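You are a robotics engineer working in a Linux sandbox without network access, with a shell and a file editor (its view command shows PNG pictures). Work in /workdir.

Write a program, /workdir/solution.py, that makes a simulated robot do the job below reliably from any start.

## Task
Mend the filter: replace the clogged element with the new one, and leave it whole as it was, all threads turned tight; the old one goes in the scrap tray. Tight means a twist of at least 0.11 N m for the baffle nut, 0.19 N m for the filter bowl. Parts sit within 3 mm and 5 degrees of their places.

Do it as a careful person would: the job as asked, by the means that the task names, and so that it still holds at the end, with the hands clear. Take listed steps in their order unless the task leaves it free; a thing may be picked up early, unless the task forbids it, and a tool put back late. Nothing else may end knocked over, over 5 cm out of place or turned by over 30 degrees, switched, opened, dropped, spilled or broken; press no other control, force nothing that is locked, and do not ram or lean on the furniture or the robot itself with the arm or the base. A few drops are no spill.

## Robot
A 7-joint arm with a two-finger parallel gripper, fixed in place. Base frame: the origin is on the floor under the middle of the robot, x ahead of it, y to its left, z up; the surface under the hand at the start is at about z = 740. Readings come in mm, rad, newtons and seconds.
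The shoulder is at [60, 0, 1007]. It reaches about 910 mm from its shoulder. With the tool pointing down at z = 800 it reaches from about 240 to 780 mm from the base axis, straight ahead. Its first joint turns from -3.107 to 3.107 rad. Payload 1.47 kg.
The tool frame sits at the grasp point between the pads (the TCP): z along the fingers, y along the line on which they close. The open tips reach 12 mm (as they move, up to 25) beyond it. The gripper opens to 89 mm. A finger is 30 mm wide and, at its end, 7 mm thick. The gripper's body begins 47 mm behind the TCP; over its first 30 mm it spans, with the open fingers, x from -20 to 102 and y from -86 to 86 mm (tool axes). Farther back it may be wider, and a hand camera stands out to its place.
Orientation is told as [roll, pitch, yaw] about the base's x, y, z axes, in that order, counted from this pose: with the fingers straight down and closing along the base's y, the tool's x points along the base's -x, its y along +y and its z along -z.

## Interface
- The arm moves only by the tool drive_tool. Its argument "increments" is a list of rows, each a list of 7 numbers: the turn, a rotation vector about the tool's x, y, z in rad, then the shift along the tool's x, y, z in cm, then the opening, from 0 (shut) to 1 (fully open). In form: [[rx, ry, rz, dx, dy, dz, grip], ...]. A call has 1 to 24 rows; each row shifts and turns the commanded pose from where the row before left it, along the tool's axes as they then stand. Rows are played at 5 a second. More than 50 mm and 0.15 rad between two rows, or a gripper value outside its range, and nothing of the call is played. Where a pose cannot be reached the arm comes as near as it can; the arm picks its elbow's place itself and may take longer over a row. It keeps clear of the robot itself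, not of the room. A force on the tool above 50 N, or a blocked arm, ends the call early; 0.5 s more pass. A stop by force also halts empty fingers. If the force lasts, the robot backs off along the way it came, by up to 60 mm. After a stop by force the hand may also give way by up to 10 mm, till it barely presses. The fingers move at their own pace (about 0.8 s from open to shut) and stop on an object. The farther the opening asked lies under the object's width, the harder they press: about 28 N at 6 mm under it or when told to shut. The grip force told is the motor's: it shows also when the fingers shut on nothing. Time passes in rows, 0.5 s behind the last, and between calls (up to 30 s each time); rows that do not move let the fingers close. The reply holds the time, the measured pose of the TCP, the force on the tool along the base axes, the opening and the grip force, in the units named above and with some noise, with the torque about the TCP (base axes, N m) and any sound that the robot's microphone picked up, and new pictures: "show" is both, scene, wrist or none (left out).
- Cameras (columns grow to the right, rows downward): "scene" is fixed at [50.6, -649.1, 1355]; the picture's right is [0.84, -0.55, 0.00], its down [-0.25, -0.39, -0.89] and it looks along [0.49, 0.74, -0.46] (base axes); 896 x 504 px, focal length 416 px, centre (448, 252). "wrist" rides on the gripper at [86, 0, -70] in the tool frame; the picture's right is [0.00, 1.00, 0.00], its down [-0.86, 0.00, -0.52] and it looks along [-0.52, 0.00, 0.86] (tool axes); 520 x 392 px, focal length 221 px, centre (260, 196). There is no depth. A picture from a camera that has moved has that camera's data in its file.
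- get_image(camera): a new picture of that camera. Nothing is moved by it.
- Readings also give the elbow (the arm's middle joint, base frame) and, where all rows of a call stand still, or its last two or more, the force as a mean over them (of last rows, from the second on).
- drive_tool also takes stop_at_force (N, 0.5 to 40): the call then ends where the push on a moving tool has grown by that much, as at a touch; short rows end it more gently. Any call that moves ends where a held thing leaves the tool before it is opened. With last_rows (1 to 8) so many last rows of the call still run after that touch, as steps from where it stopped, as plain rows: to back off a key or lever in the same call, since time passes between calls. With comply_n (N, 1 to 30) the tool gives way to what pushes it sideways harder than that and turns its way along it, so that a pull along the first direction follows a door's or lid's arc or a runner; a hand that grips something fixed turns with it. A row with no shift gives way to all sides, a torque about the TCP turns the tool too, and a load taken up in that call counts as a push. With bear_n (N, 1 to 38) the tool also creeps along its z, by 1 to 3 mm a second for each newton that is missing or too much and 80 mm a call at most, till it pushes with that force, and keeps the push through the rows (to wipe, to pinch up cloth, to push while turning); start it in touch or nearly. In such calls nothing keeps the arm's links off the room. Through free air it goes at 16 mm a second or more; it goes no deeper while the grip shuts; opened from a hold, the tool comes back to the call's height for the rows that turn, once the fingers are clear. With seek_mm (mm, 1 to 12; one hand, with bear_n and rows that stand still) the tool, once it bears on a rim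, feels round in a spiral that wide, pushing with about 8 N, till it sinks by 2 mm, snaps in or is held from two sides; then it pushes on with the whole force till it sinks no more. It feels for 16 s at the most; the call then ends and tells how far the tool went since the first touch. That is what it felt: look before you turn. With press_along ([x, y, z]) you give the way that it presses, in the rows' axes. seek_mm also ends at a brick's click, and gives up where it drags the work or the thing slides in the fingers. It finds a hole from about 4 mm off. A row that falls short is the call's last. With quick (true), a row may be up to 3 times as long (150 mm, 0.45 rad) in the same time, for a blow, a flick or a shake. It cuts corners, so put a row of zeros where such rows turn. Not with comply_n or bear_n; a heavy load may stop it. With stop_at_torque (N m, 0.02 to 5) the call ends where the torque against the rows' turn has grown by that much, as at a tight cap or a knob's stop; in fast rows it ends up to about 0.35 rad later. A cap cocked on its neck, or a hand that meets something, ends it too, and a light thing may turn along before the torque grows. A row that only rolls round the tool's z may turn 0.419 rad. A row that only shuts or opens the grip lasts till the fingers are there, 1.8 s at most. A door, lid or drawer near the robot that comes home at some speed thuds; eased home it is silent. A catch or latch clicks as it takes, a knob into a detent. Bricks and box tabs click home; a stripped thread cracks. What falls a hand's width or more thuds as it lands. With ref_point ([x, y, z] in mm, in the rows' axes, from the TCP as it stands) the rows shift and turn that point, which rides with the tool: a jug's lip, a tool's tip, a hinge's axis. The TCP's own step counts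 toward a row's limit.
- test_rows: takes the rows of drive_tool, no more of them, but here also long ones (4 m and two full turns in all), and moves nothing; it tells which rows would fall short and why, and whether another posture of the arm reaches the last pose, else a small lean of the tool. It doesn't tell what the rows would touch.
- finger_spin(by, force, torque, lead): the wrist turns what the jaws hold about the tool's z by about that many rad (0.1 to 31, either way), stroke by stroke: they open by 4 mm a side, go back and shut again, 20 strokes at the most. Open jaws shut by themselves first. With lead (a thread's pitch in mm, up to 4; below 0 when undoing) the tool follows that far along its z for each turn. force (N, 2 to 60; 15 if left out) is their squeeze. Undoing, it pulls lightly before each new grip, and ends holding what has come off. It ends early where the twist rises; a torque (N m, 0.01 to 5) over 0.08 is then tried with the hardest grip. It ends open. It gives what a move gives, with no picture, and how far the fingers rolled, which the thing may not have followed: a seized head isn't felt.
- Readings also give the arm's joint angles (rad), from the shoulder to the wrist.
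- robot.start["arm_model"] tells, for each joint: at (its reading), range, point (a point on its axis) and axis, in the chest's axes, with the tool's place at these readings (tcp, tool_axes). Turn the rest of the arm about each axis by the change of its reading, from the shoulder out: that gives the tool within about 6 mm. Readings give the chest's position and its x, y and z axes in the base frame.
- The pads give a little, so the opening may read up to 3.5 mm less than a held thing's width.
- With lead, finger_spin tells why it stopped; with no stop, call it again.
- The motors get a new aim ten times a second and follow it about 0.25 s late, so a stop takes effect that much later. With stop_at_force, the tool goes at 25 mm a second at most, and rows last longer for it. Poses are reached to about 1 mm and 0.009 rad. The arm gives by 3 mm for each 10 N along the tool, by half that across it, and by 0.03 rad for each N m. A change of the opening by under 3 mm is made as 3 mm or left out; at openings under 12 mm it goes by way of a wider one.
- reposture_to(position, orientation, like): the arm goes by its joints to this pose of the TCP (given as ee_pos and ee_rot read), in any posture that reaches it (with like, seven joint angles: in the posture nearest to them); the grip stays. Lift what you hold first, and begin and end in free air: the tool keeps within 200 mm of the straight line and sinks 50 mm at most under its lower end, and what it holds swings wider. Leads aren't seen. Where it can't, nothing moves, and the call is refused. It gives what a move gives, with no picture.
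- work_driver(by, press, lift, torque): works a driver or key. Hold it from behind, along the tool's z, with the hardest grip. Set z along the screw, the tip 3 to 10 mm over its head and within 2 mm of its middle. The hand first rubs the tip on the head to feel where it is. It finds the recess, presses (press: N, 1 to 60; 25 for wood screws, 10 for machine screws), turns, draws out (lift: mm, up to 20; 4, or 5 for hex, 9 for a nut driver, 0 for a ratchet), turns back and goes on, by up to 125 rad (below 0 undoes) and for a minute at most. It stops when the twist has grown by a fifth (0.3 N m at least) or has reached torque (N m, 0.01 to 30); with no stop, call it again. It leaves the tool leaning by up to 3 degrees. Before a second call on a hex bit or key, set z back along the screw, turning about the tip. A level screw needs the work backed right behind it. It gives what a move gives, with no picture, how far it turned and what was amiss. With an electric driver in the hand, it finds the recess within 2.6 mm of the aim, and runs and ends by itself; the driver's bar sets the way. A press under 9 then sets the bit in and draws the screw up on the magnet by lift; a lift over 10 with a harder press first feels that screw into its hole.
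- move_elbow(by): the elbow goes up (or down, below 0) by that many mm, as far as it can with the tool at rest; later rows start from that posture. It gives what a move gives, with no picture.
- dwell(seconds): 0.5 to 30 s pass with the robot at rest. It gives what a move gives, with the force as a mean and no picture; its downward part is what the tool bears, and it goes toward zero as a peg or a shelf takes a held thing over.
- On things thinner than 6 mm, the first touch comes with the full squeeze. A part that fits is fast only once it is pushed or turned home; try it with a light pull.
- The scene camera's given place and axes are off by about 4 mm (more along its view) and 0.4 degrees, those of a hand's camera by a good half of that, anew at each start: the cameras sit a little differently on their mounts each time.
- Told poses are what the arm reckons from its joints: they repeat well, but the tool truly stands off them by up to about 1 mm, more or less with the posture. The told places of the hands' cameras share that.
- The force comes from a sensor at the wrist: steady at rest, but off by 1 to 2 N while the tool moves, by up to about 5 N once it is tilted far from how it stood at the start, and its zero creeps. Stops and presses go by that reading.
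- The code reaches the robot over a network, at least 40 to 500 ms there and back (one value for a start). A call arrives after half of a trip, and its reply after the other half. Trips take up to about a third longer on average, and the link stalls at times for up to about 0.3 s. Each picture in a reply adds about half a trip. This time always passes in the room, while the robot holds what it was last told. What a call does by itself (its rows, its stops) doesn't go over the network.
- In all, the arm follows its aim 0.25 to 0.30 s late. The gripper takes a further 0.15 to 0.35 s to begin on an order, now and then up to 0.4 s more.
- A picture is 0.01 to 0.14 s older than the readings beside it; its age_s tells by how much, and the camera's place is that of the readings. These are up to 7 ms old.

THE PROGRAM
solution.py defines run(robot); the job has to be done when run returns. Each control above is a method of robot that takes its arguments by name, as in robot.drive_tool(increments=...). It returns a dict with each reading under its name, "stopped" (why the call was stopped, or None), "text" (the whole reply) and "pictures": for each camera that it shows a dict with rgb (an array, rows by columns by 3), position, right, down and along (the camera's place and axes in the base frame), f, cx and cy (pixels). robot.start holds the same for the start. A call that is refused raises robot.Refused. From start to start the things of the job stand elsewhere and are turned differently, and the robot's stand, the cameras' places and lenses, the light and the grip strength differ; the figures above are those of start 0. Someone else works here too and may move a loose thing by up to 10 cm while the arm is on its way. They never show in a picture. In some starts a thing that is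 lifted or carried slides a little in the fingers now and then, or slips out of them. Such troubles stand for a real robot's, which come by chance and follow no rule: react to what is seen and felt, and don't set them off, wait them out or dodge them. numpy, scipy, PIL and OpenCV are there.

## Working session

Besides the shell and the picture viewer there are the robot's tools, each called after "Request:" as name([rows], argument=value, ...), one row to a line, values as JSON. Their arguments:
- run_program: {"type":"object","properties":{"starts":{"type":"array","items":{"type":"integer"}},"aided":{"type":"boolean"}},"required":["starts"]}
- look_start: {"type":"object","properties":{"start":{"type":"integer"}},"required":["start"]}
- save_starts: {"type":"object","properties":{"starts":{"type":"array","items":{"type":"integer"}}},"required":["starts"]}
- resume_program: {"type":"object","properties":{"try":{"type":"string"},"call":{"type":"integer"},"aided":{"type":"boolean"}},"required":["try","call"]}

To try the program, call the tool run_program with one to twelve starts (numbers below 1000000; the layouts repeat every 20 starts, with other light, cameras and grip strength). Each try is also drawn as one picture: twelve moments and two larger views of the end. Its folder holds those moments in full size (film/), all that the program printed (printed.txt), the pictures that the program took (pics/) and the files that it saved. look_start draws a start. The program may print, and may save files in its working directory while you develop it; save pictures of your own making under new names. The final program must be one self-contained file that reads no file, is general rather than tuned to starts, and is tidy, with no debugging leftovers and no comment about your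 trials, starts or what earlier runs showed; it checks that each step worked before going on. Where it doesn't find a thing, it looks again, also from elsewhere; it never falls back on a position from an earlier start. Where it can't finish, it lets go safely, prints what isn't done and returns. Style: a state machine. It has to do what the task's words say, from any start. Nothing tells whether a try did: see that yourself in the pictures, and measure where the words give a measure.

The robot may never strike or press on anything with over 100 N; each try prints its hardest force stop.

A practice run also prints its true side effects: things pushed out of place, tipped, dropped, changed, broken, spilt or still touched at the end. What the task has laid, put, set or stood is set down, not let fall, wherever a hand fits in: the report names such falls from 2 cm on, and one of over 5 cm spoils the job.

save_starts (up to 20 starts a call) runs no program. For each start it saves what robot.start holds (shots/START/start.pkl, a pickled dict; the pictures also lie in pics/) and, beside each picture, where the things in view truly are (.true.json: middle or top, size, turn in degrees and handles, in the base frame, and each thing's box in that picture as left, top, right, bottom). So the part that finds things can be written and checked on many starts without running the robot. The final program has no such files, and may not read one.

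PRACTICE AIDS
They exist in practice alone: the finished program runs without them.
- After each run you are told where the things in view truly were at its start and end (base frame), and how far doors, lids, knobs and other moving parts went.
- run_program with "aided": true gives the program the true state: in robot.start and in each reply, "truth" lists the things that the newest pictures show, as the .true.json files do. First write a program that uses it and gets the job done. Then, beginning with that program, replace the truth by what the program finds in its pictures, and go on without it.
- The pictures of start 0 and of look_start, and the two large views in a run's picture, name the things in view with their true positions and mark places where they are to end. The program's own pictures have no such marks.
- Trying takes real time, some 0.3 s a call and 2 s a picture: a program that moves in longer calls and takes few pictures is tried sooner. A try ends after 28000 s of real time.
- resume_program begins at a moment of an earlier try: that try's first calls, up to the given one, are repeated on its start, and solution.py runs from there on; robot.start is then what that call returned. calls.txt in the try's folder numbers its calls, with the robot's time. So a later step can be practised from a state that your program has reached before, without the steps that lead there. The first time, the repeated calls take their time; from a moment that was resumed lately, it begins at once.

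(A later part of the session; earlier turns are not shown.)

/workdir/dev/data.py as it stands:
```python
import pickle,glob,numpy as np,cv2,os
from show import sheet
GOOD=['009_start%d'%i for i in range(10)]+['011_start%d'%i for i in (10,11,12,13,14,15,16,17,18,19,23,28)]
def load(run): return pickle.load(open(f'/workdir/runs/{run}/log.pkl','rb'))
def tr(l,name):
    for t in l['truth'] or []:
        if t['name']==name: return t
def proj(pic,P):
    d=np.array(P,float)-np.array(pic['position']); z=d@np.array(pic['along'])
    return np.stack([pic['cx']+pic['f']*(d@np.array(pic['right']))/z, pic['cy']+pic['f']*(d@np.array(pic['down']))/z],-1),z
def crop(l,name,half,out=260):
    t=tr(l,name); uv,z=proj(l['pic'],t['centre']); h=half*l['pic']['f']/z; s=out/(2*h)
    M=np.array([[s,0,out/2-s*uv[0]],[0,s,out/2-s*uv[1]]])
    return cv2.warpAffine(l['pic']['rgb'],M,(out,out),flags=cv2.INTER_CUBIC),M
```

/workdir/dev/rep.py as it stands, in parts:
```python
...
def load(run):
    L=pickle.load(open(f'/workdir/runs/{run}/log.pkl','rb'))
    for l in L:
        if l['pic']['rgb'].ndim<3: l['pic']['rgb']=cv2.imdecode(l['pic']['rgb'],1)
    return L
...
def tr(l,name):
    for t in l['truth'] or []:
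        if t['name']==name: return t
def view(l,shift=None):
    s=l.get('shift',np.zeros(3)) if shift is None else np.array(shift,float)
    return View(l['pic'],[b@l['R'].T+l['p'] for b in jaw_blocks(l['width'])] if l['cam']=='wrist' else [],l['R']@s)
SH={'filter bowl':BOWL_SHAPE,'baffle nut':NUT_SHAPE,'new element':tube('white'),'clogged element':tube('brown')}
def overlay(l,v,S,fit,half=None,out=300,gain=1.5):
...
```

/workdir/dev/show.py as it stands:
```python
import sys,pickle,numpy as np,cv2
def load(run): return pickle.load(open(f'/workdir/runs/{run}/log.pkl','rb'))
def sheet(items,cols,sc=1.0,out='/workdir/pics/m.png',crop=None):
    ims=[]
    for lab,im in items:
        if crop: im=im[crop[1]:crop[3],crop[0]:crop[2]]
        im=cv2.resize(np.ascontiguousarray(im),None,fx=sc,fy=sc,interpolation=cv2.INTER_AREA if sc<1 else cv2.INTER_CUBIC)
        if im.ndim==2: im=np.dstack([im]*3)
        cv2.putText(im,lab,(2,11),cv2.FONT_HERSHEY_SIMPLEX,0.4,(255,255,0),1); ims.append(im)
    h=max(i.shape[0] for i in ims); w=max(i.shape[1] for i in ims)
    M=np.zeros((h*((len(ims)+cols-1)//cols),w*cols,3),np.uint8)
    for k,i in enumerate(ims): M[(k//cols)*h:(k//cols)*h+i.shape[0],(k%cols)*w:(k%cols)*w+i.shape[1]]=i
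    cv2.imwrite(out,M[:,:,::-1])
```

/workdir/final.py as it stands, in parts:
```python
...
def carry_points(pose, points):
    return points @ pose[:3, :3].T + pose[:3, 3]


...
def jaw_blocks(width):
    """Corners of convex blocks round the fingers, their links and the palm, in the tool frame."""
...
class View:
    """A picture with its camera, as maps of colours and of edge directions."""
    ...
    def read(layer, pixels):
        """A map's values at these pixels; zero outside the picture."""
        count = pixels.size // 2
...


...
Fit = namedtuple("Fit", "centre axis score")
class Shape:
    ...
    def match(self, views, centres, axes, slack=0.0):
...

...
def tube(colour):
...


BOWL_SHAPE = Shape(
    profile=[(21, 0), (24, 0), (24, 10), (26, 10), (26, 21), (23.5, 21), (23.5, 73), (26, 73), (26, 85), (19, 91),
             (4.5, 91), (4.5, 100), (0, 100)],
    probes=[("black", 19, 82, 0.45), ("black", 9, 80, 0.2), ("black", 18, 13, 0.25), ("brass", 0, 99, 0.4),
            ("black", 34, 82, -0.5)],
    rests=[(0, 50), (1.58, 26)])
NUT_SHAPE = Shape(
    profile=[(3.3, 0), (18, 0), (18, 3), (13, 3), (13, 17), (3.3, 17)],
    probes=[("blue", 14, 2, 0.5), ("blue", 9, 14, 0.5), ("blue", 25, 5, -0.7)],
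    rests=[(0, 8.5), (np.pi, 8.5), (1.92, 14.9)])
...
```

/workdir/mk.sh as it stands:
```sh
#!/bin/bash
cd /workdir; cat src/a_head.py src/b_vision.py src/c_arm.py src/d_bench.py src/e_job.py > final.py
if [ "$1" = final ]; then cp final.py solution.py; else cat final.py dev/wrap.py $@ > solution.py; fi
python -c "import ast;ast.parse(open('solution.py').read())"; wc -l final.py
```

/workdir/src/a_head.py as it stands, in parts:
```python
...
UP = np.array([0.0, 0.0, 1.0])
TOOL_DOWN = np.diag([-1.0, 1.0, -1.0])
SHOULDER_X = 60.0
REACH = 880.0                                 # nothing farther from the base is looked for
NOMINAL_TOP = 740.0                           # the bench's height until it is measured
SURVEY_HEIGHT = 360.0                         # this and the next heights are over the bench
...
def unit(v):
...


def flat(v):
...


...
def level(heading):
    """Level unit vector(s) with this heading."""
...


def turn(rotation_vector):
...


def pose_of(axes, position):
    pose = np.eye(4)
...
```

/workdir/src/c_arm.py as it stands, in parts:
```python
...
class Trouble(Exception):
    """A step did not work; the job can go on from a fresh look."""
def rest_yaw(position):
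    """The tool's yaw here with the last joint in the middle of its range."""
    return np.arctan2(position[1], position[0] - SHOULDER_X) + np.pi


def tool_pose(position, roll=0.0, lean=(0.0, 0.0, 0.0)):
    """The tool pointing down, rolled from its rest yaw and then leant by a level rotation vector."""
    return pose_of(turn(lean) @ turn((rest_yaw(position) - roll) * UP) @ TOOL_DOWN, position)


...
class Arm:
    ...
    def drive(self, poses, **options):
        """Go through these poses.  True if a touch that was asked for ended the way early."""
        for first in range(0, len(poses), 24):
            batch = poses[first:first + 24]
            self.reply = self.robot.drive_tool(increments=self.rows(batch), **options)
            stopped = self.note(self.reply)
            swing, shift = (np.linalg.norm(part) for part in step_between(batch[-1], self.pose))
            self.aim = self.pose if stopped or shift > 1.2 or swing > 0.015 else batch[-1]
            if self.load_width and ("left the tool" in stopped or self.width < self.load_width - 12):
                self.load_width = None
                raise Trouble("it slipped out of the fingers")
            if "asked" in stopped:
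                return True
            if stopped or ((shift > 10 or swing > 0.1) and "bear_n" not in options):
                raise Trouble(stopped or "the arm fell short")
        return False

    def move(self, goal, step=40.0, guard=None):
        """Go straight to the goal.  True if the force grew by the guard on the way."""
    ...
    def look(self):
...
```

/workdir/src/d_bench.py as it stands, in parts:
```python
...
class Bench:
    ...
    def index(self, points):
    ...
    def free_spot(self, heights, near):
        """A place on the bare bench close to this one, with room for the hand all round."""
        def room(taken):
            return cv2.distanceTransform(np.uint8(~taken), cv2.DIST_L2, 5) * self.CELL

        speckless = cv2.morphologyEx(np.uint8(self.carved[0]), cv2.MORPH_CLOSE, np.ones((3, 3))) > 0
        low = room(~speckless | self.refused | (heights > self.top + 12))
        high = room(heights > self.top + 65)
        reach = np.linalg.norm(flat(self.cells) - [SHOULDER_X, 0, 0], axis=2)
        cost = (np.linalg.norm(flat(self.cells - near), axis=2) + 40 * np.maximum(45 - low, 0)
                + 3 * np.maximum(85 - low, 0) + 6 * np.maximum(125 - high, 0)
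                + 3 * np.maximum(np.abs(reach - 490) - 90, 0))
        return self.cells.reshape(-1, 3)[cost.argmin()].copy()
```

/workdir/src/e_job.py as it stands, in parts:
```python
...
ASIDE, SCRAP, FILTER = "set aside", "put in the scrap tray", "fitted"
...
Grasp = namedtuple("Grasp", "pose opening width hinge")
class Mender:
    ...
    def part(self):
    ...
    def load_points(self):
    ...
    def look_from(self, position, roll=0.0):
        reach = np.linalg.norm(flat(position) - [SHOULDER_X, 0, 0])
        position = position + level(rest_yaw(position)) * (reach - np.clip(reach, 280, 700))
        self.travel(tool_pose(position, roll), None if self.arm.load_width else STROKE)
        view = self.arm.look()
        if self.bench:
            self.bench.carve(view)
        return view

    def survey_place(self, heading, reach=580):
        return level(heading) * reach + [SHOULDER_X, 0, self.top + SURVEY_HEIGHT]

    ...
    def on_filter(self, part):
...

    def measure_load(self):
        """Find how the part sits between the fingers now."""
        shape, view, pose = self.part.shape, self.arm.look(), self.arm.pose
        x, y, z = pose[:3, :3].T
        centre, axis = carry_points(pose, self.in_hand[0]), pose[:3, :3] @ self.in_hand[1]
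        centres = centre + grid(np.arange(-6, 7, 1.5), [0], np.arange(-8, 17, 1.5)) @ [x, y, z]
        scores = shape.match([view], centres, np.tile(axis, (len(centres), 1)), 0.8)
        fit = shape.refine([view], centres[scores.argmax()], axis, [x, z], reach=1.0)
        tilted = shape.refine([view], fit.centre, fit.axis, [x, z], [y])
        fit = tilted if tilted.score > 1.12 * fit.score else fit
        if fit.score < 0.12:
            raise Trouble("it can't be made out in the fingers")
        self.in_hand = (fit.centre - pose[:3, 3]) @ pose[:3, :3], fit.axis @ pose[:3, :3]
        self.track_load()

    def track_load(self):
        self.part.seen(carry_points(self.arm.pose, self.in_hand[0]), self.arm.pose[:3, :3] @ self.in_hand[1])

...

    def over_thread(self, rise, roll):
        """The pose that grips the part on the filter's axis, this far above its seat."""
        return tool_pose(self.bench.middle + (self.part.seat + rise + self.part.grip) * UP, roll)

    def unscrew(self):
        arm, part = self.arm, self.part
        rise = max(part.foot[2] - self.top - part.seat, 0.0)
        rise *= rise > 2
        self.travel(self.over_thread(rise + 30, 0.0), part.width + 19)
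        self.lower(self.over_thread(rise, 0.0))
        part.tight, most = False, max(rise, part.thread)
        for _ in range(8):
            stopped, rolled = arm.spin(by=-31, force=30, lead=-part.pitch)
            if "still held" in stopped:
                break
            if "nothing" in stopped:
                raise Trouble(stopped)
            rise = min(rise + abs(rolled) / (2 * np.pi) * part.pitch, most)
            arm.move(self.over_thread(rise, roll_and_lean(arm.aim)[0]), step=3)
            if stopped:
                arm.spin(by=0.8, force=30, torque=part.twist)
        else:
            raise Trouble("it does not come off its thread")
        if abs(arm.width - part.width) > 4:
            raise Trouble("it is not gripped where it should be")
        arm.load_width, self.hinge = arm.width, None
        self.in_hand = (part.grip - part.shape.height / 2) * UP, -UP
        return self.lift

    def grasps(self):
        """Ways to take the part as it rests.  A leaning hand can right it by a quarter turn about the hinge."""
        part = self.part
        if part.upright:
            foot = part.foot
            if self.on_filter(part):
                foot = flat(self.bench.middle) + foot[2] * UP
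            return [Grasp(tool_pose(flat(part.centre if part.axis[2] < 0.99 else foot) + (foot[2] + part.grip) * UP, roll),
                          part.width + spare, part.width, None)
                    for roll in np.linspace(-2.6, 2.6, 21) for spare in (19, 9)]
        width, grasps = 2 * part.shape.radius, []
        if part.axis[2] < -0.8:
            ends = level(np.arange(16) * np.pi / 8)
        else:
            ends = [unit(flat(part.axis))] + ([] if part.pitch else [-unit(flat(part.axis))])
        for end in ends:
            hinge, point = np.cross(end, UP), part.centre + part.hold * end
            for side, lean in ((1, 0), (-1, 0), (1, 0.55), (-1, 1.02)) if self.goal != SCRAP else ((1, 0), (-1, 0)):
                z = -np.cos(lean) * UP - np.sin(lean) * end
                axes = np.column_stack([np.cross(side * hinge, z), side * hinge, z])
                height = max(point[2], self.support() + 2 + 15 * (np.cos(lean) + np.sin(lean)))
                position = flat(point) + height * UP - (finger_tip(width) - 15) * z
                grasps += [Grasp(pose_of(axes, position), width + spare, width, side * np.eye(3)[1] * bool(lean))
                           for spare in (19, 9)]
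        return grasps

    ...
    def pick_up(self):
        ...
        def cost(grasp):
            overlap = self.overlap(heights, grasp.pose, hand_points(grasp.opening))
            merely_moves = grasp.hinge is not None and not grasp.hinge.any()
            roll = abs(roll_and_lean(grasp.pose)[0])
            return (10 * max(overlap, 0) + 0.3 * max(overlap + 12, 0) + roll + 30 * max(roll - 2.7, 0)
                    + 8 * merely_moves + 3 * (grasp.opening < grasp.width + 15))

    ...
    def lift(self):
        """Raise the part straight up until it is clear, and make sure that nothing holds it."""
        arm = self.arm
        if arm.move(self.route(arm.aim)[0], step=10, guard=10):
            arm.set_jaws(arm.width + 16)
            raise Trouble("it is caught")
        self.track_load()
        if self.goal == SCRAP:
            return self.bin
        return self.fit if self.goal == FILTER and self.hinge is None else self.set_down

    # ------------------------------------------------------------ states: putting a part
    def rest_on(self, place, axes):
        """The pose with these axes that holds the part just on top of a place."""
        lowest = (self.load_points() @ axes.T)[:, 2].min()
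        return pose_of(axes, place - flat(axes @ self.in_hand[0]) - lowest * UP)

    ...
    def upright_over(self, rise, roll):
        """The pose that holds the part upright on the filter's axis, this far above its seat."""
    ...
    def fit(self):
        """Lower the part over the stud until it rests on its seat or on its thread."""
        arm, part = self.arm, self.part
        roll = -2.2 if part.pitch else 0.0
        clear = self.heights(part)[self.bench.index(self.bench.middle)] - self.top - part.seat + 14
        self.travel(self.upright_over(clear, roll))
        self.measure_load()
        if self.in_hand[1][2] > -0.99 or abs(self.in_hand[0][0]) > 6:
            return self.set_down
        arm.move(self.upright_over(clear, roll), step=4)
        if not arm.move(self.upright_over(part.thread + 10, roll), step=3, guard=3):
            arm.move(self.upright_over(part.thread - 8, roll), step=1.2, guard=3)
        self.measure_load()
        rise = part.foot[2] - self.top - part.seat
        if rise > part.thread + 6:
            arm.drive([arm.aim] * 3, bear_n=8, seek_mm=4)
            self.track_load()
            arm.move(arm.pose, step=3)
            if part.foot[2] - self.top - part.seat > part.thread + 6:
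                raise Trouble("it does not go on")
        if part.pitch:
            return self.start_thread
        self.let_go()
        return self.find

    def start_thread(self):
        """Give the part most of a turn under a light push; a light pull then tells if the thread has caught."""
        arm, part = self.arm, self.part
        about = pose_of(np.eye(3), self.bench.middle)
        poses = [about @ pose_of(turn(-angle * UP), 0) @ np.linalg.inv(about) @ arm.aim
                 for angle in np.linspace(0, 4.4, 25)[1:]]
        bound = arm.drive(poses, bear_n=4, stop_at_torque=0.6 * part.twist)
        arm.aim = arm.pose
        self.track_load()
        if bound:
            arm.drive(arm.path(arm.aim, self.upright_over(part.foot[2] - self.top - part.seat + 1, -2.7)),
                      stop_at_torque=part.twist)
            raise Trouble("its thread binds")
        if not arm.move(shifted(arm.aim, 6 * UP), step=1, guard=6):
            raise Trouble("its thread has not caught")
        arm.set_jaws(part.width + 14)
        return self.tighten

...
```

```bash
cd /workdir && python - <<'E'
s=open('src/a_head.py').read()
s=s.replace('''SHOULDER_X = 60.0
''','''SHOULDER = np.array([60.0, 0.0, 1007.0])
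''')
open('src/a_head.py','w').write(s)
s=open('src/c_arm.py').read()
s=s.replace('position[0] - SHOULDER_X','position[0] - SHOULDER[0]')
s=s.replace('''def tool_pose(position, roll=0.0, lean=(0.0, 0.0, 0.0)):
    """The tool pointing down, rolled from its rest yaw and then leant by a level rotation vector."""
    return pose_of(turn(lean) @ turn((rest_yaw(position) - roll) * UP) @ TOOL_DOWN, position)
''','''def within_reach(axes, position):
    """This pose, leant outward about the TCP as far as it takes for the wrist to get there."""
    out = -level(rest_yaw(position))
    for _ in range(60):
        z = axes[:, 2]
        wrist = position - 247 * z - 76 * unit(out - (out @ z) * z)
        if np.linalg.norm(wrist - SHOULDER) < 638:
            break
        axes = turn(0.01 * np.cross(out, UP)) @ axes
    return pose_of(axes, position)


def tool_pose(position, roll=0.0, lean=(0.0, 0.0, 0.0)):
    """The tool pointing down, rolled from its rest yaw and then leant by a level rotation vector."""
    return within_reach(turn(lean) @ turn((rest_yaw(position) - roll) * UP) @ TOOL_DOWN, position)
''')
open('src/c_arm.py','w').write(s)
s=open('src/d_bench.py').read()
s=s.replace("np.linalg.norm(flat(self.cells) - [SHOULDER_X, 0, 0], axis=2)","np.linalg.norm(flat(self.cells - SHOULDER), axis=2)")
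open('src/d_bench.py','w').write(s)
s=open('src/e_job.py').read()
s=s.replace("np.linalg.norm(flat(position) - [SHOULDER_X, 0, 0])","np.linalg.norm(flat(position - SHOULDER))")
s=s.replace("np.clip(reach, 280, 700)","np.clip(reach, 280, 760)")
s=s.replace("level(heading) * reach + [SHOULDER_X, 0, self.top + SURVEY_HEIGHT]","flat(SHOULDER) + level(heading) * reach + (self.top + SURVEY_HEIGHT) * UP")
s=s.replace("grasps += [Grasp(pose_of(axes, position),","grasps += [Grasp(within_reach(axes, position),")
s=s.replace("+ 8 * merely_moves + 3 *","+ 150 * abs(grasp.pose[2, 1]) + 8 * merely_moves + 3 *")
s=s.replace('''        lowest = (self.load_points() @ axes.T)[:, 2].min()
''','''        axes = within_reach(axes, place + self.part.grip * UP)[:3, :3]
        lowest = (self.load_points() @ axes.T)[:, 2].min()
''')
open('src/e_job.py','w').write(s)
E
grep -n SHOULDER_X src/*; ./mk.sh
```

```text
1170 final.py
```

Request:
run_program(starts=[0], aided=true)

```text
start 0: the program ran to its end; ended at 1121 s after 243 calls; force stops 0; side effects: none; picture: runs/019_start0/film.png
truly, at the start (base frame, mm): new element middle [407.0, 313.0, 759.0], turned 60.0 degrees; baffle nut middle [550.0, 250.0, 846.0], turned -90.0 degrees; filter bowl middle [550.0, 250.0, 838.0], turned -90.0 degrees; clogged element middle [550.0, 250.0, 819.0], turned -90.0 degrees; scrap top [545.0, 450.0, 744.0], turned -90.0 degrees; gripper finger middle [550.0, -98.0, 770.0], turned -90.0 degrees; arm plate middle [530.0, -220.0, 780.0], turned -87.0 degrees; knurled nut middle [625.0, -95.0, 755.0], turned -90.0 degrees; servo drive middle [625.0, -220.0, 764.0], turned -92.0 degrees
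truly, at the end (base frame, mm): new element middle [550.0, 250.0, 819.0], turned 34.0 degrees; baffle nut middle [550.0, 250.0, 846.0], turned 174.0 degrees; filter bowl middle [550.0, 250.0, 838.0], turned 73.0 degrees; clogged element middle [545.0, 449.0, 763.0], turned -116.0 degrees; scrap top [545.0, 450.0, 744.0], turned -90.0 degrees; scrap tray middle [545.0, 450.0, 755.0], turned -90.0 degrees; leaflet middle [838.0, 240.0, 873.0], turned -97.0 degrees
filter bowl: stopped in row 3: it sank and bears again, or is held from two sides; the commanded pose is now the measured one
The filter is mended and tight, and the clogged element is in the scrap tray.
```

```bash
cd /workdir && grep -v "^   #" runs/019_start0/trace.txt | cut -c1-200
```

```text
STATE survey:filter bowl set aside t=0 cpu 0
  CAL True [547.1 251.  838. ] [551.1 249.7 739.1] [3.  1.9 0. ] err [ 1.1 -0.3 -0.9] tilt 0
STATE map_bench:filter bowl set aside t=40 cpu 3
  seek 2 [406.1 312.9 758.1] [0.0, 0.0, 1.0] 0.58 err [-0.9 -0.1 -0.9] tilt 0
  tray (array([545.3, 449.1, 739.1]), array([100.8, 121.3])) [545.0, 450.0, 744.0]
  MAP top 740.3 shift [ 3.   1.9 -1.2] tray [545.3 449.1 739.1] [100.8 121.3] [545.0, 450.0, 744.0] new [406.1 312.9 758.1] err [-0.9 -0.1 -0.9] tilt 0
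STATE find:filter bowl set aside t=79 cpu 5
  seek 1 [551.1 249.6 838.7] [0.0, 0.0, 1.0] 0.40 err [ 1.1 -0.4  0.7] tilt 0
  seek 1 [550.6 249.8 838. ] [0.0, 0.0, 1.0] 0.44 err [ 0.6 -0.2  0. ] tilt 0
  seek 2 [551.  249.7 838.7] [0.0, 0.0, 1.0] 0.41 err [ 1.  -0.3  0.7] tilt 0
  CONFIRM filter bowl (array([551. , 249.7, 838.7]), [0.0, 0.0, 1.0], 0.41, 'err [ 1.  -0.3  0.7] tilt 0')
STATE unscrew:filter bowl set aside t=93 cpu 12
STATE lift:filter bowl set aside t=189 cpu 12
STATE set_down:filter bowl set aside t=192 cpu 12
STATE find:filter bowl set aside t=213 cpu 13
  seek 1 [410.4 199.6 790.3] [0.0, 0.0, 1.0] 0.53 err [ 0.4 -0.4  0.3] tilt 0
  seek 1 [410.9 199.2 790.3] [0.0, 0.0, 1.0] 0.50 err [ 0.9 -0.8  0.3] tilt 0
  seek 2 [410.6 199.4 790.3] [0.0, 0.0, 1.0] 0.50 err [ 0.6 -0.6  0.3] tilt 0
  CONFIRM filter bowl (array([410.6, 199.4, 790.3]), [0.0, 0.0, 1.0], 0.5, 'err [ 0.6 -0.6  0.3] tilt 0')
STATE find:baffle nut set aside t=224 cpu 19
  seek 1 [550.5 248.1 844.3] [0.0, 0.0, 1.0] 0.83 err [ 0.5 -1.9 -1.7] tilt 0
  seek 1 [550.3 249.8 845.4] [0.0, 0.0, 1.0] 0.79 err [ 0.3 -0.2 -0.6] tilt 0
  seek 2 [551.1 249.6 846.9] [0.0, 0.0, 1.0] 0.76 err [ 1.1 -0.4  0.9] tilt 0
  CONFIRM baffle nut (array([551.1, 249.6, 846.9]), [0.0, 0.0, 1.0], 0.76, 'err [ 1.1 -0.4  0.9] tilt 0')
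STATE unscrew:baffle nut set aside t=240 cpu 21
STATE lift:baffle nut set aside t=435 cpu 22
STATE set_down:baffle nut set aside t=436 cpu 22
STATE find:baffle nut set aside t=456 cpu 22
  seek 1 [567.7  98.6 748.8] [0.0, 0.0, 1.0] 0.92 err [ 0.7 -1.4  0.8] tilt 0
  seek 1 [567.4  99.6 748.8] [0.0, 0.0, 1.0] 0.98 err [ 0.4 -0.4  0.8] tilt 0
  seek 2 [567.4  99.2 748.8] [0.0, 0.0, 1.0] 0.89 err [ 0.4 -0.8  0.8] tilt 0
  CONFIRM baffle nut (array([567.4,  99.2, 748.8]), [0.0, 0.0, 1.0], 0.89, 'err [ 0.4 -0.8  0.8] tilt 0')
STATE find:clogged element put in the scrap tray t=467 cpu 24
  seek 1 [550.3 248.7 817.8] [0.0, 0.0, 1.0] 0.56 err [ 0.3 -1.3 -1.2] tilt 0
  seek 1 [549.9 250.2 817.7] [0.0, 0.0, 1.0] 0.43 err [-0.1  0.2 -1.3] tilt 0
  seek 2 [550.9 249.8 819.8] [0.0, 0.0, 1.0] 0.49 err [ 0.9 -0.2  0.8] tilt 0
  CONFIRM clogged element (array([550.9, 249.8, 819.8]), [0.0, 0.0, 1.0], 0.49, 'err [ 0.9 -0.2  0.8] tilt 0')
STATE pick_up:clogged element put in the scrap tray t=479 cpu 26
STATE lift:clogged element put in the scrap tray t=489 cpu 26
STATE bin:clogged element put in the scrap tray t=492 cpu 26
  tray (array([546.3, 449.7, 740.3]), array([123., 106.])) [545.0, 450.0, 744.0]
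STATE find:clogged element put in the scrap tray t=508 cpu 26
  seek 1 [545.2 447.2 759.3] [0.0, 0.0, 1.0] 0.62 err [ 0.2 -1.8 -3.7] tilt 0
  seek 1 [543.2 449.3 759.3] [0.0, 0.0, 1.0] 0.62 err [-1.8  0.3 -3.7] tilt 0
  seek 2 [543.4 449.2 759.3] [0.0, 0.0, 1.0] 0.35 err [-1.6  0.2 -3.7] tilt 0
  CONFIRM clogged element (array([545.2, 449.2, 764.2]), [0.01, 0.01, 1.0], 0.65, 'err [0.2 0.2 1.2] tilt 0')
  tray (array([545.6, 449.5, 740.3]), array([103.3, 121.2])) [545.0, 450.0, 744.0]
STATE find:new element fitted t=522 cpu 27
  seek 1 [407.8 312.8 759.3] [0.0, 0.0, 1.0] 0.71 err [ 0.8 -0.2  0.3] tilt 0
  seek 1 [407.5 313.7 759.3] [0.0, 0.0, 1.0] 0.76 err [0.5 0.7 0.3] tilt 0
  seek 2 [407.6 313.3 759.3] [0.0, 0.0, 1.0] 0.71 err [0.6 0.3 0.3] tilt 0
  CONFIRM new element (array([407.6, 313.3, 759.3]), [0.0, 0.0, 1.0], 0.71, 'err [0.6 0.3 0.3] tilt 0')
STATE pick_up:new element fitted t=532 cpu 29
STATE lift:new element fitted t=543 cpu 29
STATE fit:new element fitted t=544 cpu 29
  LOAD [-5.4  0.  28.2] [0.002, 0.0, -1.0] foot [-3.9 -2.  56. ] err [-3.8 -2.2 -4.7] tilt 0
  LOAD [-7.1  0.  32.3] [-0.077, -0.0, -0.997] foot [-1.2  0.5  1.2] err [-5.3 -2.5 -8.5] tilt 0
STATE find:new element fitted t=563 cpu 29
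  seek 1 [555.4 252.3 829.5] [0.0, 0.0, 1.0] 0.59 err [1.4 0.3 0.5] tilt 0
  seek 1 [555.3 252.6 829.2] [0.0, 0.0, 1.0] 0.73 err [1.3 0.6 0.2] tilt 0
  seek 2 [555.5 252.4 829.8] [0.0, 0.0, 1.0] 0.65 err [1.5 0.4 0.8] tilt 0
  CONFIRM new element (array([555.5, 252.4, 829.8]), [0.0, 0.0, 1.0], 0.65, 'err [1.5 0.4 0.8] tilt 0')
STATE pick_up:new element fitted t=574 cpu 31
STATE lift:new element fitted t=584 cpu 31
STATE fit:new element fitted t=586 cpu 31
  LOAD [ 3.   0.  24.4] [0.057, -0.0, -0.998] foot [-1.7 -1.8 58.2] err [-0.7 -0.7 -0.5] tilt 2
  LOAD [-1.1  0.  31. ] [-0.048, -0.0, -0.999] foot [-1.4 -1.1  0.6] err [-4.  -2.4 -7.2] tilt 2
STATE find:new element fitted t=601 cpu 31
  seek 1 [550.9 249.1 818.9] [0.0, 0.0, 1.0] 0.52 err [ 0.9 -0.9 -0.1] tilt 0
  seek 1 [551.9 249.2 821.5] [0.0, 0.0, 1.0] 0.69 err [ 1.9 -0.8  2.5] tilt 0
  seek 2 [551.1 249.4 820. ] [0.0, 0.0, 1.0] 0.59 err [ 1.1 -0.6  1. ] tilt 0
  CONFIRM new element (array([551.1, 249.4, 820. ]), [0.0, 0.0, 1.0], 0.59, 'err [ 1.1 -0.6  1. ] tilt 0')
STATE find:baffle nut fitted t=611 cpu 33
  seek 1 [567.7  98.7 748.8] [0.0, 0.0, 1.0] 0.87 err [ 0.7 -1.3  0.8] tilt 0
  seek 1 [567.3  99.5 748.8] [0.0, 0.0, 1.0] 1.03 err [ 0.3 -0.5  0.8] tilt 0
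  seek 2 [567.4  99.2 748.8] [0.0, 0.0, 1.0] 0.92 err [ 0.4 -0.8  0.8] tilt 0
  CONFIRM baffle nut (array([567.4,  99.2, 748.8]), [0.0, 0.0, 1.0], 0.92, 'err [ 0.4 -0.8  0.8] tilt 0')
STATE pick_up:baffle nut fitted t=622 cpu 35
STATE lift:baffle nut fitted t=634 cpu 35
STATE fit:baffle nut fitted t=635 cpu 35
  LOAD [-4.5 -0.  24.8] [0.005, -0.0, -1.0] foot [ 4.3 -1.4 19.7] err [ 3.4 -1.7 -2.5] tilt 0
  LOAD [-4.8 -0.  24.6] [0.005, -0.0, -1.0] foot [0.2 0.6 5.6] err [ 3.4 -1.7 -1.6] tilt 0
STATE start_thread:baffle nut fitted t=651 cpu 35
STATE tighten:baffle nut fitted t=661 cpu 35
STATE find:baffle nut fitted t=818 cpu 36
  seek 1 [550.1 248.2 844.5] [0.0, 0.0, 1.0] 0.81 err [ 0.1 -1.8 -1.5] tilt 0
  seek 1 [549.9 249.7 845. ] [0.0, 0.0, 1.0] 0.75 err [-0.1 -0.3 -1. ] tilt 0
  seek 2 [550.8 249.4 846.7] [0.0, 0.0, 1.0] 0.74 err [ 0.8 -0.6  0.7] tilt 0
  CONFIRM baffle nut (array([550.8, 249.4, 846.7]), [0.0, 0.0, 1.0], 0.74, 'err [ 0.8 -0.6  0.7] tilt 0')
STATE find:filter bowl fitted t=830 cpu 38
  seek 1 [410.7 199.5 790.3] [0.0, 0.0, 1.0] 0.54 err [ 0.7 -0.5  0.3] tilt 0
  seek 1 [410.6 199.9 790.3] [0.0, 0.0, 1.0] 0.53 err [ 0.6 -0.1  0.3] tilt 0
  seek 2 [410.6 199.7 790.3] [0.0, 0.0, 1.0] 0.53 err [ 0.6 -0.3  0.3] tilt 0
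  CONFIRM filter bowl (array([410.6, 199.7, 790.3]), [0.0, 0.0, 1.0], 0.53, 'err [ 0.6 -0.3  0.3] tilt 0')
STATE pick_up:filter bowl fitted t=842 cpu 43
STATE lift:filter bowl fitted t=857 cpu 43
STATE fit:filter bowl fitted t=858 cpu 43
  LOAD [-0.4 -0.  31.7] [0.003, -0.0, -1.0] foot [ 0.6 -0.1 81.9] err [-0.3 -0.5  2.2] tilt 0
  LOAD [ 3.2 -0.  29.5] [0.003, -0.0, -1.0] foot [-3.   2.1 10.9] err [-3.7  1.9  4.2] tilt 0
TROUBLE stopped in row 3: it sank and bears again, or is held from two sides; the commanded pose is now the measured one
STATE recover:filter bowl fitted t=883 cpu 44
STATE find:filter bowl fitted t=888 cpu 44
  seek 1 [550.6 249.1 841.8] [0.0, 0.0, 1.0] 0.43 err [ 0.6 -0.9 -0.2] tilt 0
  seek 1 [551.8 249.7 843.2] [0.0, 0.0, 1.0] 0.39 err [ 1.8 -0.3  1.2] tilt 0
  seek 2 [551.  249.6 842.4] [0.0, 0.0, 1.0] 0.38 err [ 1.  -0.4  0.4] tilt 0
  CONFIRM filter bowl (array([551. , 249.6, 842.4]), [0.0, 0.0, 1.0], 0.38, 'err [ 1.  -0.4  0.4] tilt 0')
STATE unscrew:filter bowl fitted t=901 cpu 52
STATE lift:filter bowl fitted t=1006 cpu 52
STATE fit:filter bowl fitted t=1009 cpu 52
  LOAD [-0.4 -0.  31.3] [-0.0, 0.0, -1.0] foot [ 0.5  0.3 84.2] err [-0.2 -0.   2.4] tilt 1
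  LOAD [-0.6 -0.  31.5] [0.0, -0.0, -1.0] foot [0.3 0.4 8.8] err [-0.4  0.1  2.1] tilt 1
STATE start_thread:filter bowl fitted t=1024 cpu 53
STATE tighten:filter bowl fitted t=1034 cpu 53
STATE find:filter bowl fitted t=1088 cpu 53
  seek 1 [550.9 249.4 837.9] [0.0, 0.0, 1.0] 0.47 err [ 0.9 -0.6 -0.1] tilt 0
  seek 1 [550.9 249.8 837.9] [0.0, 0.0, 1.0] 0.45 err [ 0.9 -0.2 -0.1] tilt 0
  seek 2 [551.  249.8 838.3] [0.0, 0.0, 1.0] 0.45 err [ 1.  -0.2  0.3] tilt 0
  CONFIRM filter bowl (array([551. , 249.8, 838.3]), [0.0, 0.0, 1.0], 0.45, 'err [ 1.  -0.2  0.3] tilt 0')
STATE find:clogged element put in the scrap tray t=1099 cpu 60
  seek 1 [545.  447.2 759.3] [0.0, 0.0, 1.0] 0.62 err [-0.  -1.8 -3.7] tilt 0
  seek 1 [543.5 449.5 759.3] [0.0, 0.0, 1.0] 0.62 err [-1.5  0.5 -3.7] tilt 0
  seek 2 [543.6 448.8 759.3] [0.0, 0.0, 1.0] 0.38 err [-1.4 -0.2 -3.7] tilt 0
  CONFIRM clogged element (array([545.1, 449.2, 763.8]), [0.01, 0.01, 1.0], 0.63, 'err [0.1 0.2 0.8] tilt 0')
  tray (array([545.6, 449.6, 740.3]), array([103.4, 121.5])) [545.0, 450.0, 744.0]
END t=1121 cpu 62
```

View /workdir/runs/019_start0/film.png

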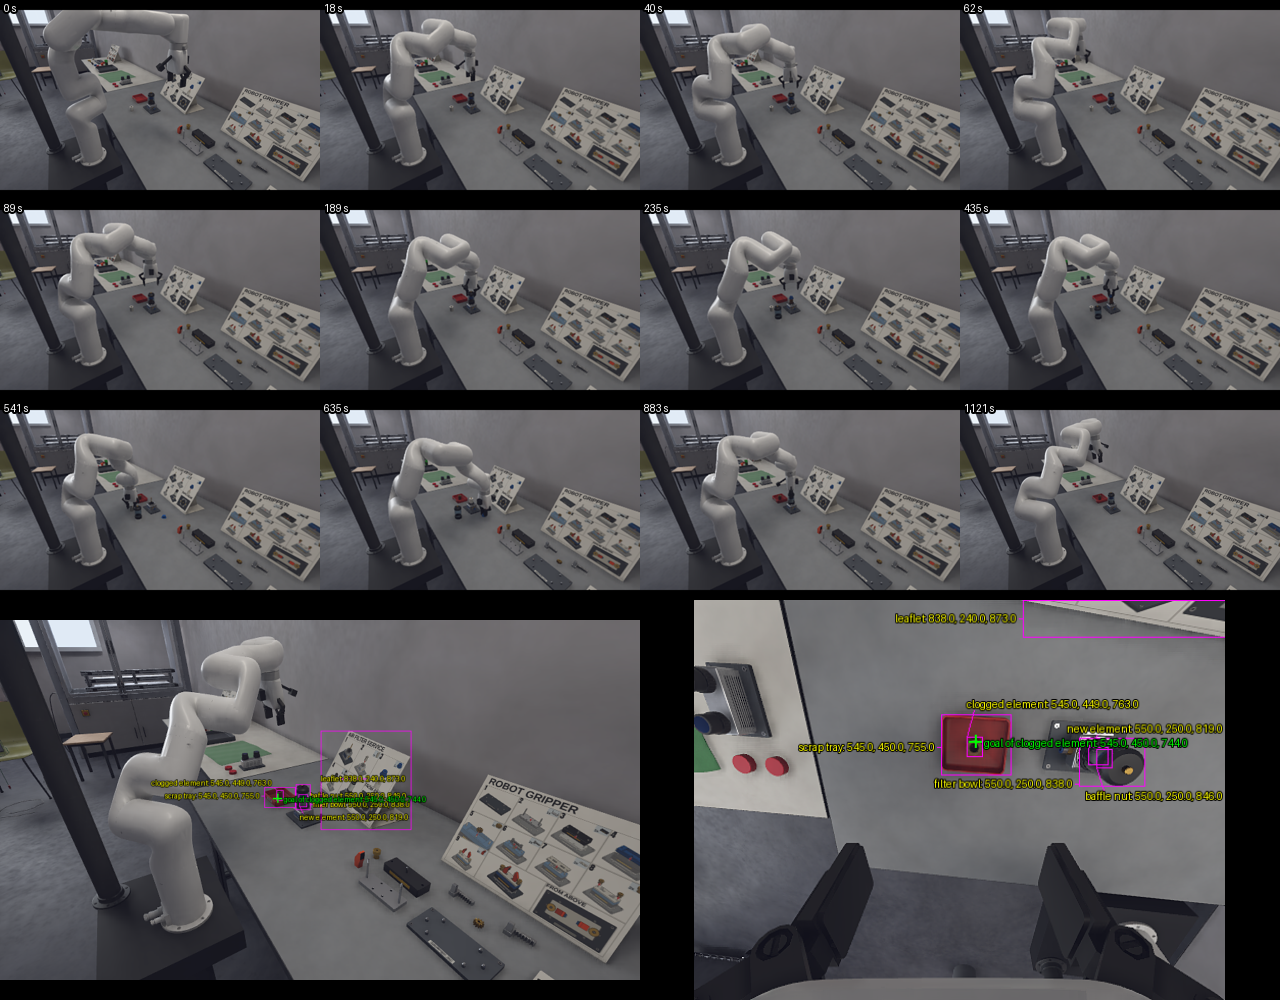

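```bash
cd /workdir/dev && cat > t5.py <<'E'
from rep import *
L=load('019_start0'); it=[]
for l in L:
    if l['tag'].startswith('fit:'):
        name=l['tag'][4:]; t=tr(l,name); v=view(l); S=SH[name]
        c=np.array(t['centre'])+[0.8,-0.4,0.5]
        f=Fit(c,UP,S.match([v],c[None],UP[None])[0]); print(l['n'],name,(c-l['p'])@l['R'],f.score,l['width'])
        it.append(('%d %s'%(l['n'],name),overlay(l,v,S,f,out=380,half=max(S.radius,S.height/2)*1.7)))
sheet(it,4)
E
python t5.py
```

```text
120 new element [-0.46  0.55 23.  ] 0.17372103959291763 27.3
124 new element [-0.72  0.89 23.3 ] 0.24545772657217638 27.3
140 new element [ 4.47  0.38 23.42] 0.14168291039628345 27.3
144 new element [ 4.52  0.42 23.61] 0.253984095173217 27.3
165 baffle nut [-1.61 -0.07 21.8 ] 0.28190764082996117 26.0
169 baffle nut [-1.92 -0.02 22.5 ] 0.19616454540168327 26.0
199 filter bowl [-1.39  0.55 33.4 ] 0.21548928565709322 49.6
203 filter bowl [-1.87  0.03 33.19] 0.15338131052067566 49.6
220 filter bowl [-1.45  0.14 33.2 ] 0.12818005147490677 49.6
224 filter bowl [-1.93  0.14 33.09] 0.11319669019733801 49.6
```

View /workdir/pics/m.png

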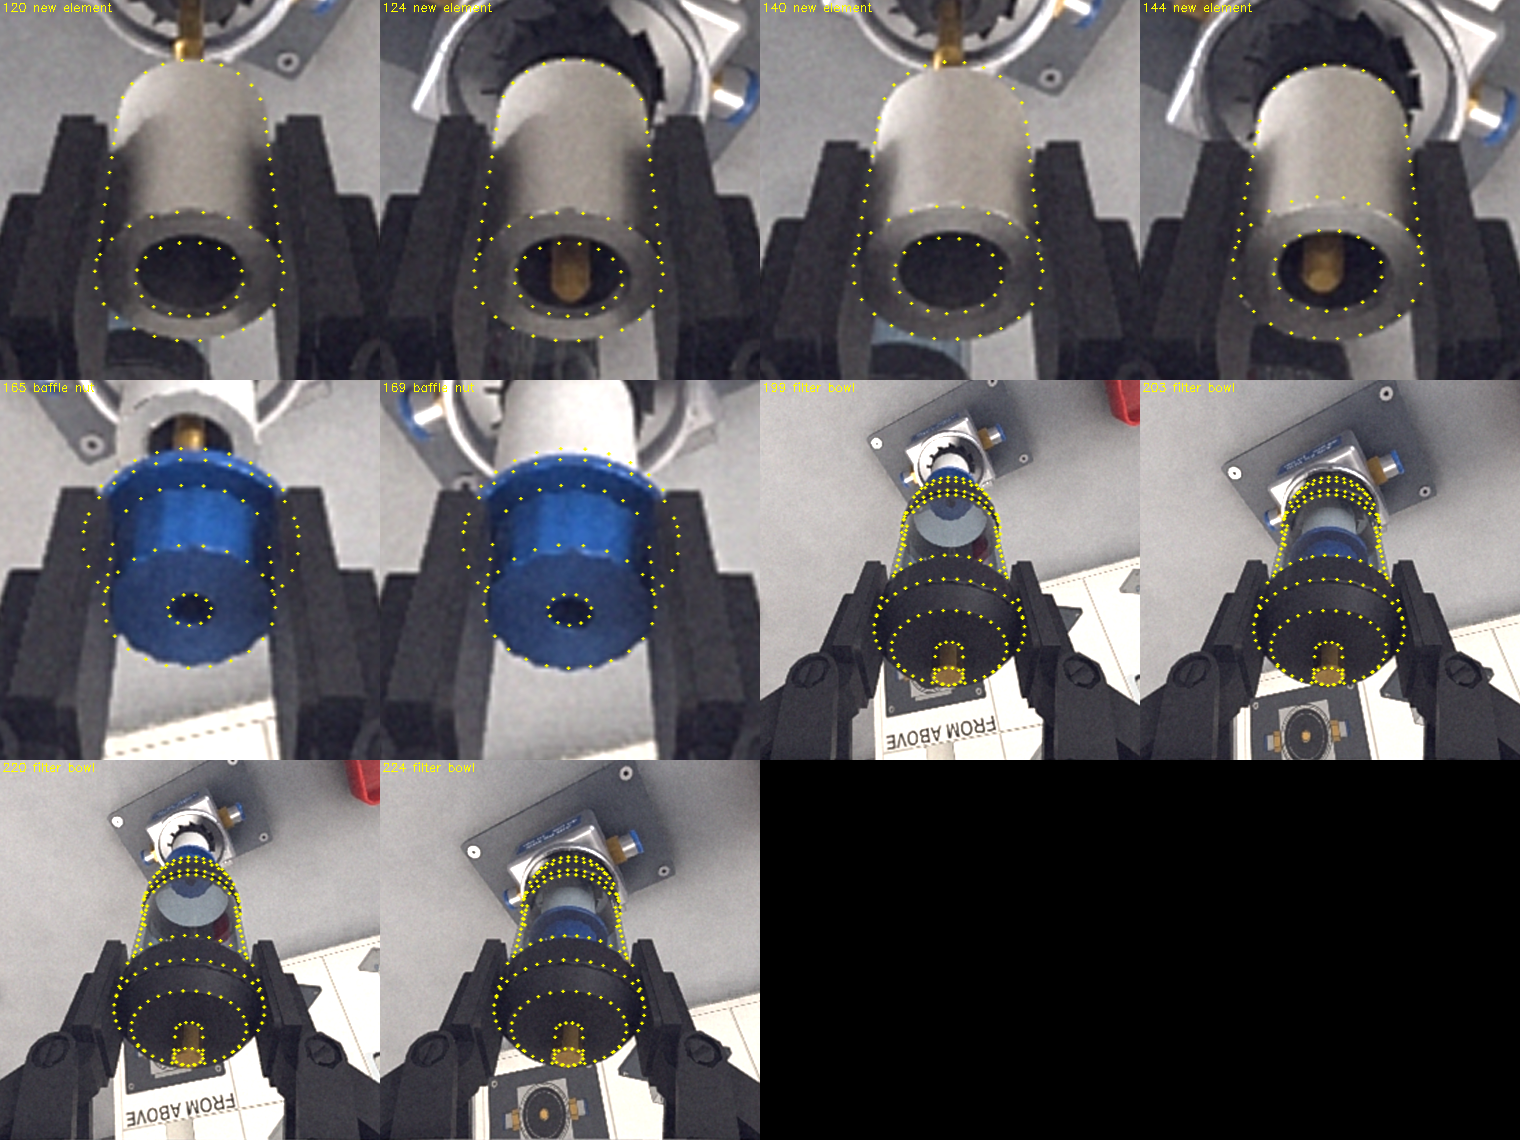

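```bash
cd /workdir/dev && cat > t6.py <<'E'
from data import *
import pickle
exec(open('/workdir/final.py').read())
np.set_printoptions(suppress=True,precision=2,linewidth=200)
CAL=pickle.load(open('cal.pkl','rb'))
SH={'filter bowl':BOWL_SHAPE,'baffle nut':NUT_SHAPE,'new element':tube('white'),'clogged element':tube('brown')}
res={}
for r in GOOD:
    L=load(r); x=CAL[r]
    for i,l in enumerate(L):
        if not l['tag'].startswith('held') or l['cam']!='wrist': continue
        for name,S in SH.items():
            t=tr(l,name)
            if not t: continue
            h=(np.array(t['centre'])-l['p'])@l['R']
            if np.hypot(*h[:2])>8 or not 10<h[2]<50 or t['tilt']>8: continue
            p=dict(l['pic']); A=turn(x[3:]/1000)@np.array([p['right'],p['down'],p['along']]); p['right'],p['down'],p['along']=A
            v=View(p,[b@l['R'].T+l['p'] for b in jaw_blocks(l['width'])],l['R']@x[:3])
            nominal={'filter bowl':34,'baffle nut':22}.get(name,23)
            zs=np.arange(-8,20,0.5)+nominal
            C=l['p']+np.outer(zs,l['R'][:,2]); sc=S.match([v],C,np.tile(-l['R'][:,2],(len(C),1)),0.8)
            k=sc.argmax(); second=sc[np.abs(zs-zs[k])>3].max()
            res.setdefault(name,[]).append((zs[k]-h[2],sc[k],second,h[0],h[2]))
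            if abs(zs[k]-h[2])>2.5: print(r,i,l['tag'],name,h,zs[k],sc[k],second)
for n,a in res.items():
    a=np.array(a); print(n,len(a),'err',np.percentile(a[:,0],[0,10,50,90,100]),'score',np.percentile(a[:,1],[0,10,50]),'2nd',np.percentile(a[:,2]/a[:,1],[50,90,100]),'x',np.percentile(a[:,3],[0,10,50,90,100]),'z',np.percentile(a[:,4],[0,50,90,100]))
E
python t6.py
```

```text
011_start10 9 held_bowl_on baffle nut [ 0.27  0.34 39.2 ] 36.0 0.14224047331836975 0.0028180307493945117
011_start11 9 held_bowl_on filter bowl [-0.9   1.77 33.69] 30.5 0.04855504798338469 0.03966825623294945
011_start11 9 held_bowl_on baffle nut [-0.24  1.03 34.69] 29.0 0.04267666720210903 0.020172063703333454
011_start11 10 held_bowl_up filter bowl [-0.05  1.91 33.7 ] 31.0 0.1336195943428336 0.03765131322104974
011_start11 17 held_nut_on baffle nut [ 0.25  1.29 20.2 ] 14.5 0.06681170716660789 0.01976092524557617
011_start11 18 held_nut_up baffle nut [-0.31  1.32 20.4 ] 14.0 0.05090397489654759 0.017631845495130152
011_start12 45 held_bowl clogged element [ 0.84 -0.06 24.6 ] 30.0 0.1263207483546917 0.08793296333240484
011_start13 10 held_bowl_up filter bowl [ 3.85  0.55 44.73] 49.0 0.32091974461363393 0.24814024785118277
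011_start13 26 held_old_up filter bowl [-0.06  0.29 13.1 ] 37.0 0.1674357262165005 0.10966745074391103
011_start13 26 held_old_up clogged element [-0.11  0.24 36.1 ] 41.0 0.16854503473500837 0.014056080526009608
011_start13 43 held_bowl filter bowl [ 3.98 -0.05 10.65] 48.5 0.09355866240060542 0.07290287218580885
011_start13 43 held_bowl clogged element [ 4.3   0.02 33.64] 42.5 0.014023148950064996 -0.0756929516152712
011_start14 9 held_bowl_on filter bowl [-0.5  -0.11 34.3 ] 31.5 0.34181975143402094 0.17142424591741603
011_start14 9 held_bowl_on baffle nut [-1.16  0.64 35.3 ] 29.5 0.23129062276118237 0.054220265218097315
011_start14 18 held_nut_up baffle nut [-0.84 -0.37 19.7 ] 17.0 0.22849731028564083 0.04744506308343009
011_start16 9 held_bowl_on filter bowl [-0.75 -0.66 36.9 ] 34.0 0.2934387656262504 0.1406175158192349
011_start16 9 held_bowl_on baffle nut [-0.75 -0.66 37.9 ] 32.0 0.1707618581797337 -0.011747309730950966
011_start16 10 held_bowl_up filter bowl [-0.64 -0.75 36.7 ] 34.0 0.3285807645260244 0.13802423764831892
011_start16 17 held_nut_on baffle nut [ 0.6  -0.26 23.8 ] 20.5 0.2879323864624876 0.02066712561521191
011_start16 18 held_nut_up baffle nut [ 0.67 -0.14 23.8 ] 20.5 0.2912937844954304 0.01462948024073237
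011_start17 17 held_nut_on baffle nut [-0.01  0.12 36.6 ] 32.5 0.12292781111132149 0.0767458034339317
011_start17 18 held_nut_up baffle nut [ 0.42  0.17 44.  ] 41.5 0.17749198966395494 0.04679044256319641
011_start17 36 held_new_over new element [-0.98 -0.59 19.75] 37.0 0.1476069836814198 0.13322967411711487
011_start17 43 held_bowl filter bowl [ 3.14 -0.3  12.1 ] 26.5 0.16845168931499138 0.12192908918403787
011_start17 43 held_bowl clogged element [ 3.14 -0.09 35.1 ] 41.5 0.021680603969918204 -0.05801329993322744
011_start18 9 held_bowl_on baffle nut [-0.06  0.3  38.6 ] 34.0 0.1521920953410214 0.08345717840923006
011_start19 17 held_nut_on baffle nut [ 0.56 -0.19 21.2 ] 24.5 0.42709045083041464 0.07192273022947288
011_start23 9 held_bowl_on baffle nut [-0.86  2.21 36.1 ] 30.0 0.09561506041617975 -0.008657059402081068
011_start23 10 held_bowl_up filter bowl [-0.23  1.02 35.1 ] 32.5 0.38655261864684226 0.17043547400177786
011_start23 17 held_nut_on baffle nut [ 0.35  0.26 22.2 ] 19.0 0.2638808760711122 0.01901012849890854
011_start23 18 held_nut_up baffle nut [ 0.03  0.37 22.5 ] 18.5 0.22744981729879582 0.015648516563307558
filter bowl 78 err [-3.19 -2.13 -0.8   0.9  37.85] score [0.05 0.26 0.39] 2nd [0.31 0.61 0.82] x [-0.92 -0.69 -0.03  0.87  3.98] z [10.65 34.85 37.86 44.73]
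baffle nut 38 err [-6.4  -5.73 -1.75  1.63  3.3 ] score [-0.07  0.07  0.25] 2nd [0.07 0.45 2.  ] x [-1.16 -0.77  0.05  0.59  3.78] z [19.5  22.45 38.53 44.  ]
clogged element 22 err [-0.7  -0.38  0.2   5.35  8.86] score [0.01 0.13 0.29] 2nd [0.11 0.28 0.7 ] x [-1.06 -0.11  0.32  0.83  4.3 ] z [22.4  22.9  32.74 36.1 ]
new element 38 err [-2.5  -0.79  0.    1.33 17.25] score [0.07 0.17 0.28] 2nd [-0.08  0.07  0.9 ] x [-1.58 -0.89  0.45  1.13  2.08] z [19.75 23.   24.02 28.7 ]
```

```bash
cd /workdir && python - <<'E'
s=open('src/e_job.py').read()
a=s.index("    def measure_load(self):"); b=s.index("    def track_load(self):")
s=s[:a]+'''    def measure_load(self):
        """See how far the part has slid along the fingers."""
        view, (centre, axis) = self.arm.look(), self.in_hand
        slides = np.arange(-5, 16, 0.5)
        centres = centre + np.outer(slides, UP)
        axes = np.tile(self.arm.pose[:3, :3] @ axis, (len(slides), 1))
        scores = self.part.shape.match([view], carry_points(self.arm.pose, centres), axes, 0.8) - 0.004 * np.abs(slides)
        if scores.max() > 0.1:
            self.in_hand = centres[scores.argmax()], axis
        self.track_load()

'''+s[b:]
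s=s.replace('''            foot = part.foot
            if self.on_filter(part):
                foot = flat(self.bench.middle) + foot[2] * UP
            return [Grasp(tool_pose(flat(part.centre if part.axis[2] < 0.99 else foot) + (foot[2] + part.grip) * UP, roll),
                          part.width + spare, part.width, None)
''','''            position = flat(part.centre) + (part.foot[2] + part.grip) * UP
            return [Grasp(tool_pose(position, roll), part.width + spare, part.width, None)
''')
s=s.replace('''        return self.fit if self.goal == FILTER and self.hinge is None else self.set_down
''','''        square = self.hinge is None and self.in_hand[1][2] < -0.998 and abs(self.in_hand[0][0]) < 3
        return self.fit if self.goal == FILTER and square else self.set_down
''')
s=s.replace('''        self.measure_load()
        if self.in_hand[1][2] > -0.99 or abs(self.in_hand[0][0]) > 6:
            return self.set_down
''','''        self.measure_load()
''')
s=s.replace('''        self.measure_load()
        rise = part.foot[2] - self.top - part.seat
        if rise > part.thread + 6:
            arm.drive([arm.aim] * 3, bear_n=8, seek_mm=4)
            self.track_load()
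            arm.move(arm.pose, step=3)
            if part.foot[2] - self.top - part.seat > part.thread + 6:
                raise Trouble("it does not go on")
        if part.pitch:
            return self.start_thread
''','''        self.measure_load()
        if self.rise() > 5 and not part.pitch:
            arm.drive([arm.aim] * 3, bear_n=8, seek_mm=4)
            self.measure_load()
        if self.rise() > 2 * part.thread + 5:
            raise Trouble("it does not go on")
        if part.pitch:
            return self.start_thread
''')
s=s.replace('''    def over_thread(self, rise, roll):''','''    def rise(self):
        """How far the part is above its seat."""
        return self.part.foot[2] - self.top - self.part.seat

    def over_thread(self, rise, roll):''')
s=s.replace('''        rise = max(part.foot[2] - self.top - part.seat, 0.0)
        rise *= rise > 2
''','''        rise = self.rise() if self.rise() > 2 else 0.0
''')
s=s.replace("self.upright_over(part.foot[2] - self.top - part.seat + 1, -2.7)","self.upright_over(self.rise() + 1, -2.7)")
open('src/e_job.py','w').write(s)
s=open('src/c_arm.py').read()
s=s.replace('''            if "asked" in stopped:''','''            if "asked" in stopped or "seek_mm" in options:''')
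open('src/c_arm.py','w').write(s)
E
./mk.sh
```

```text
1163 final.py
```

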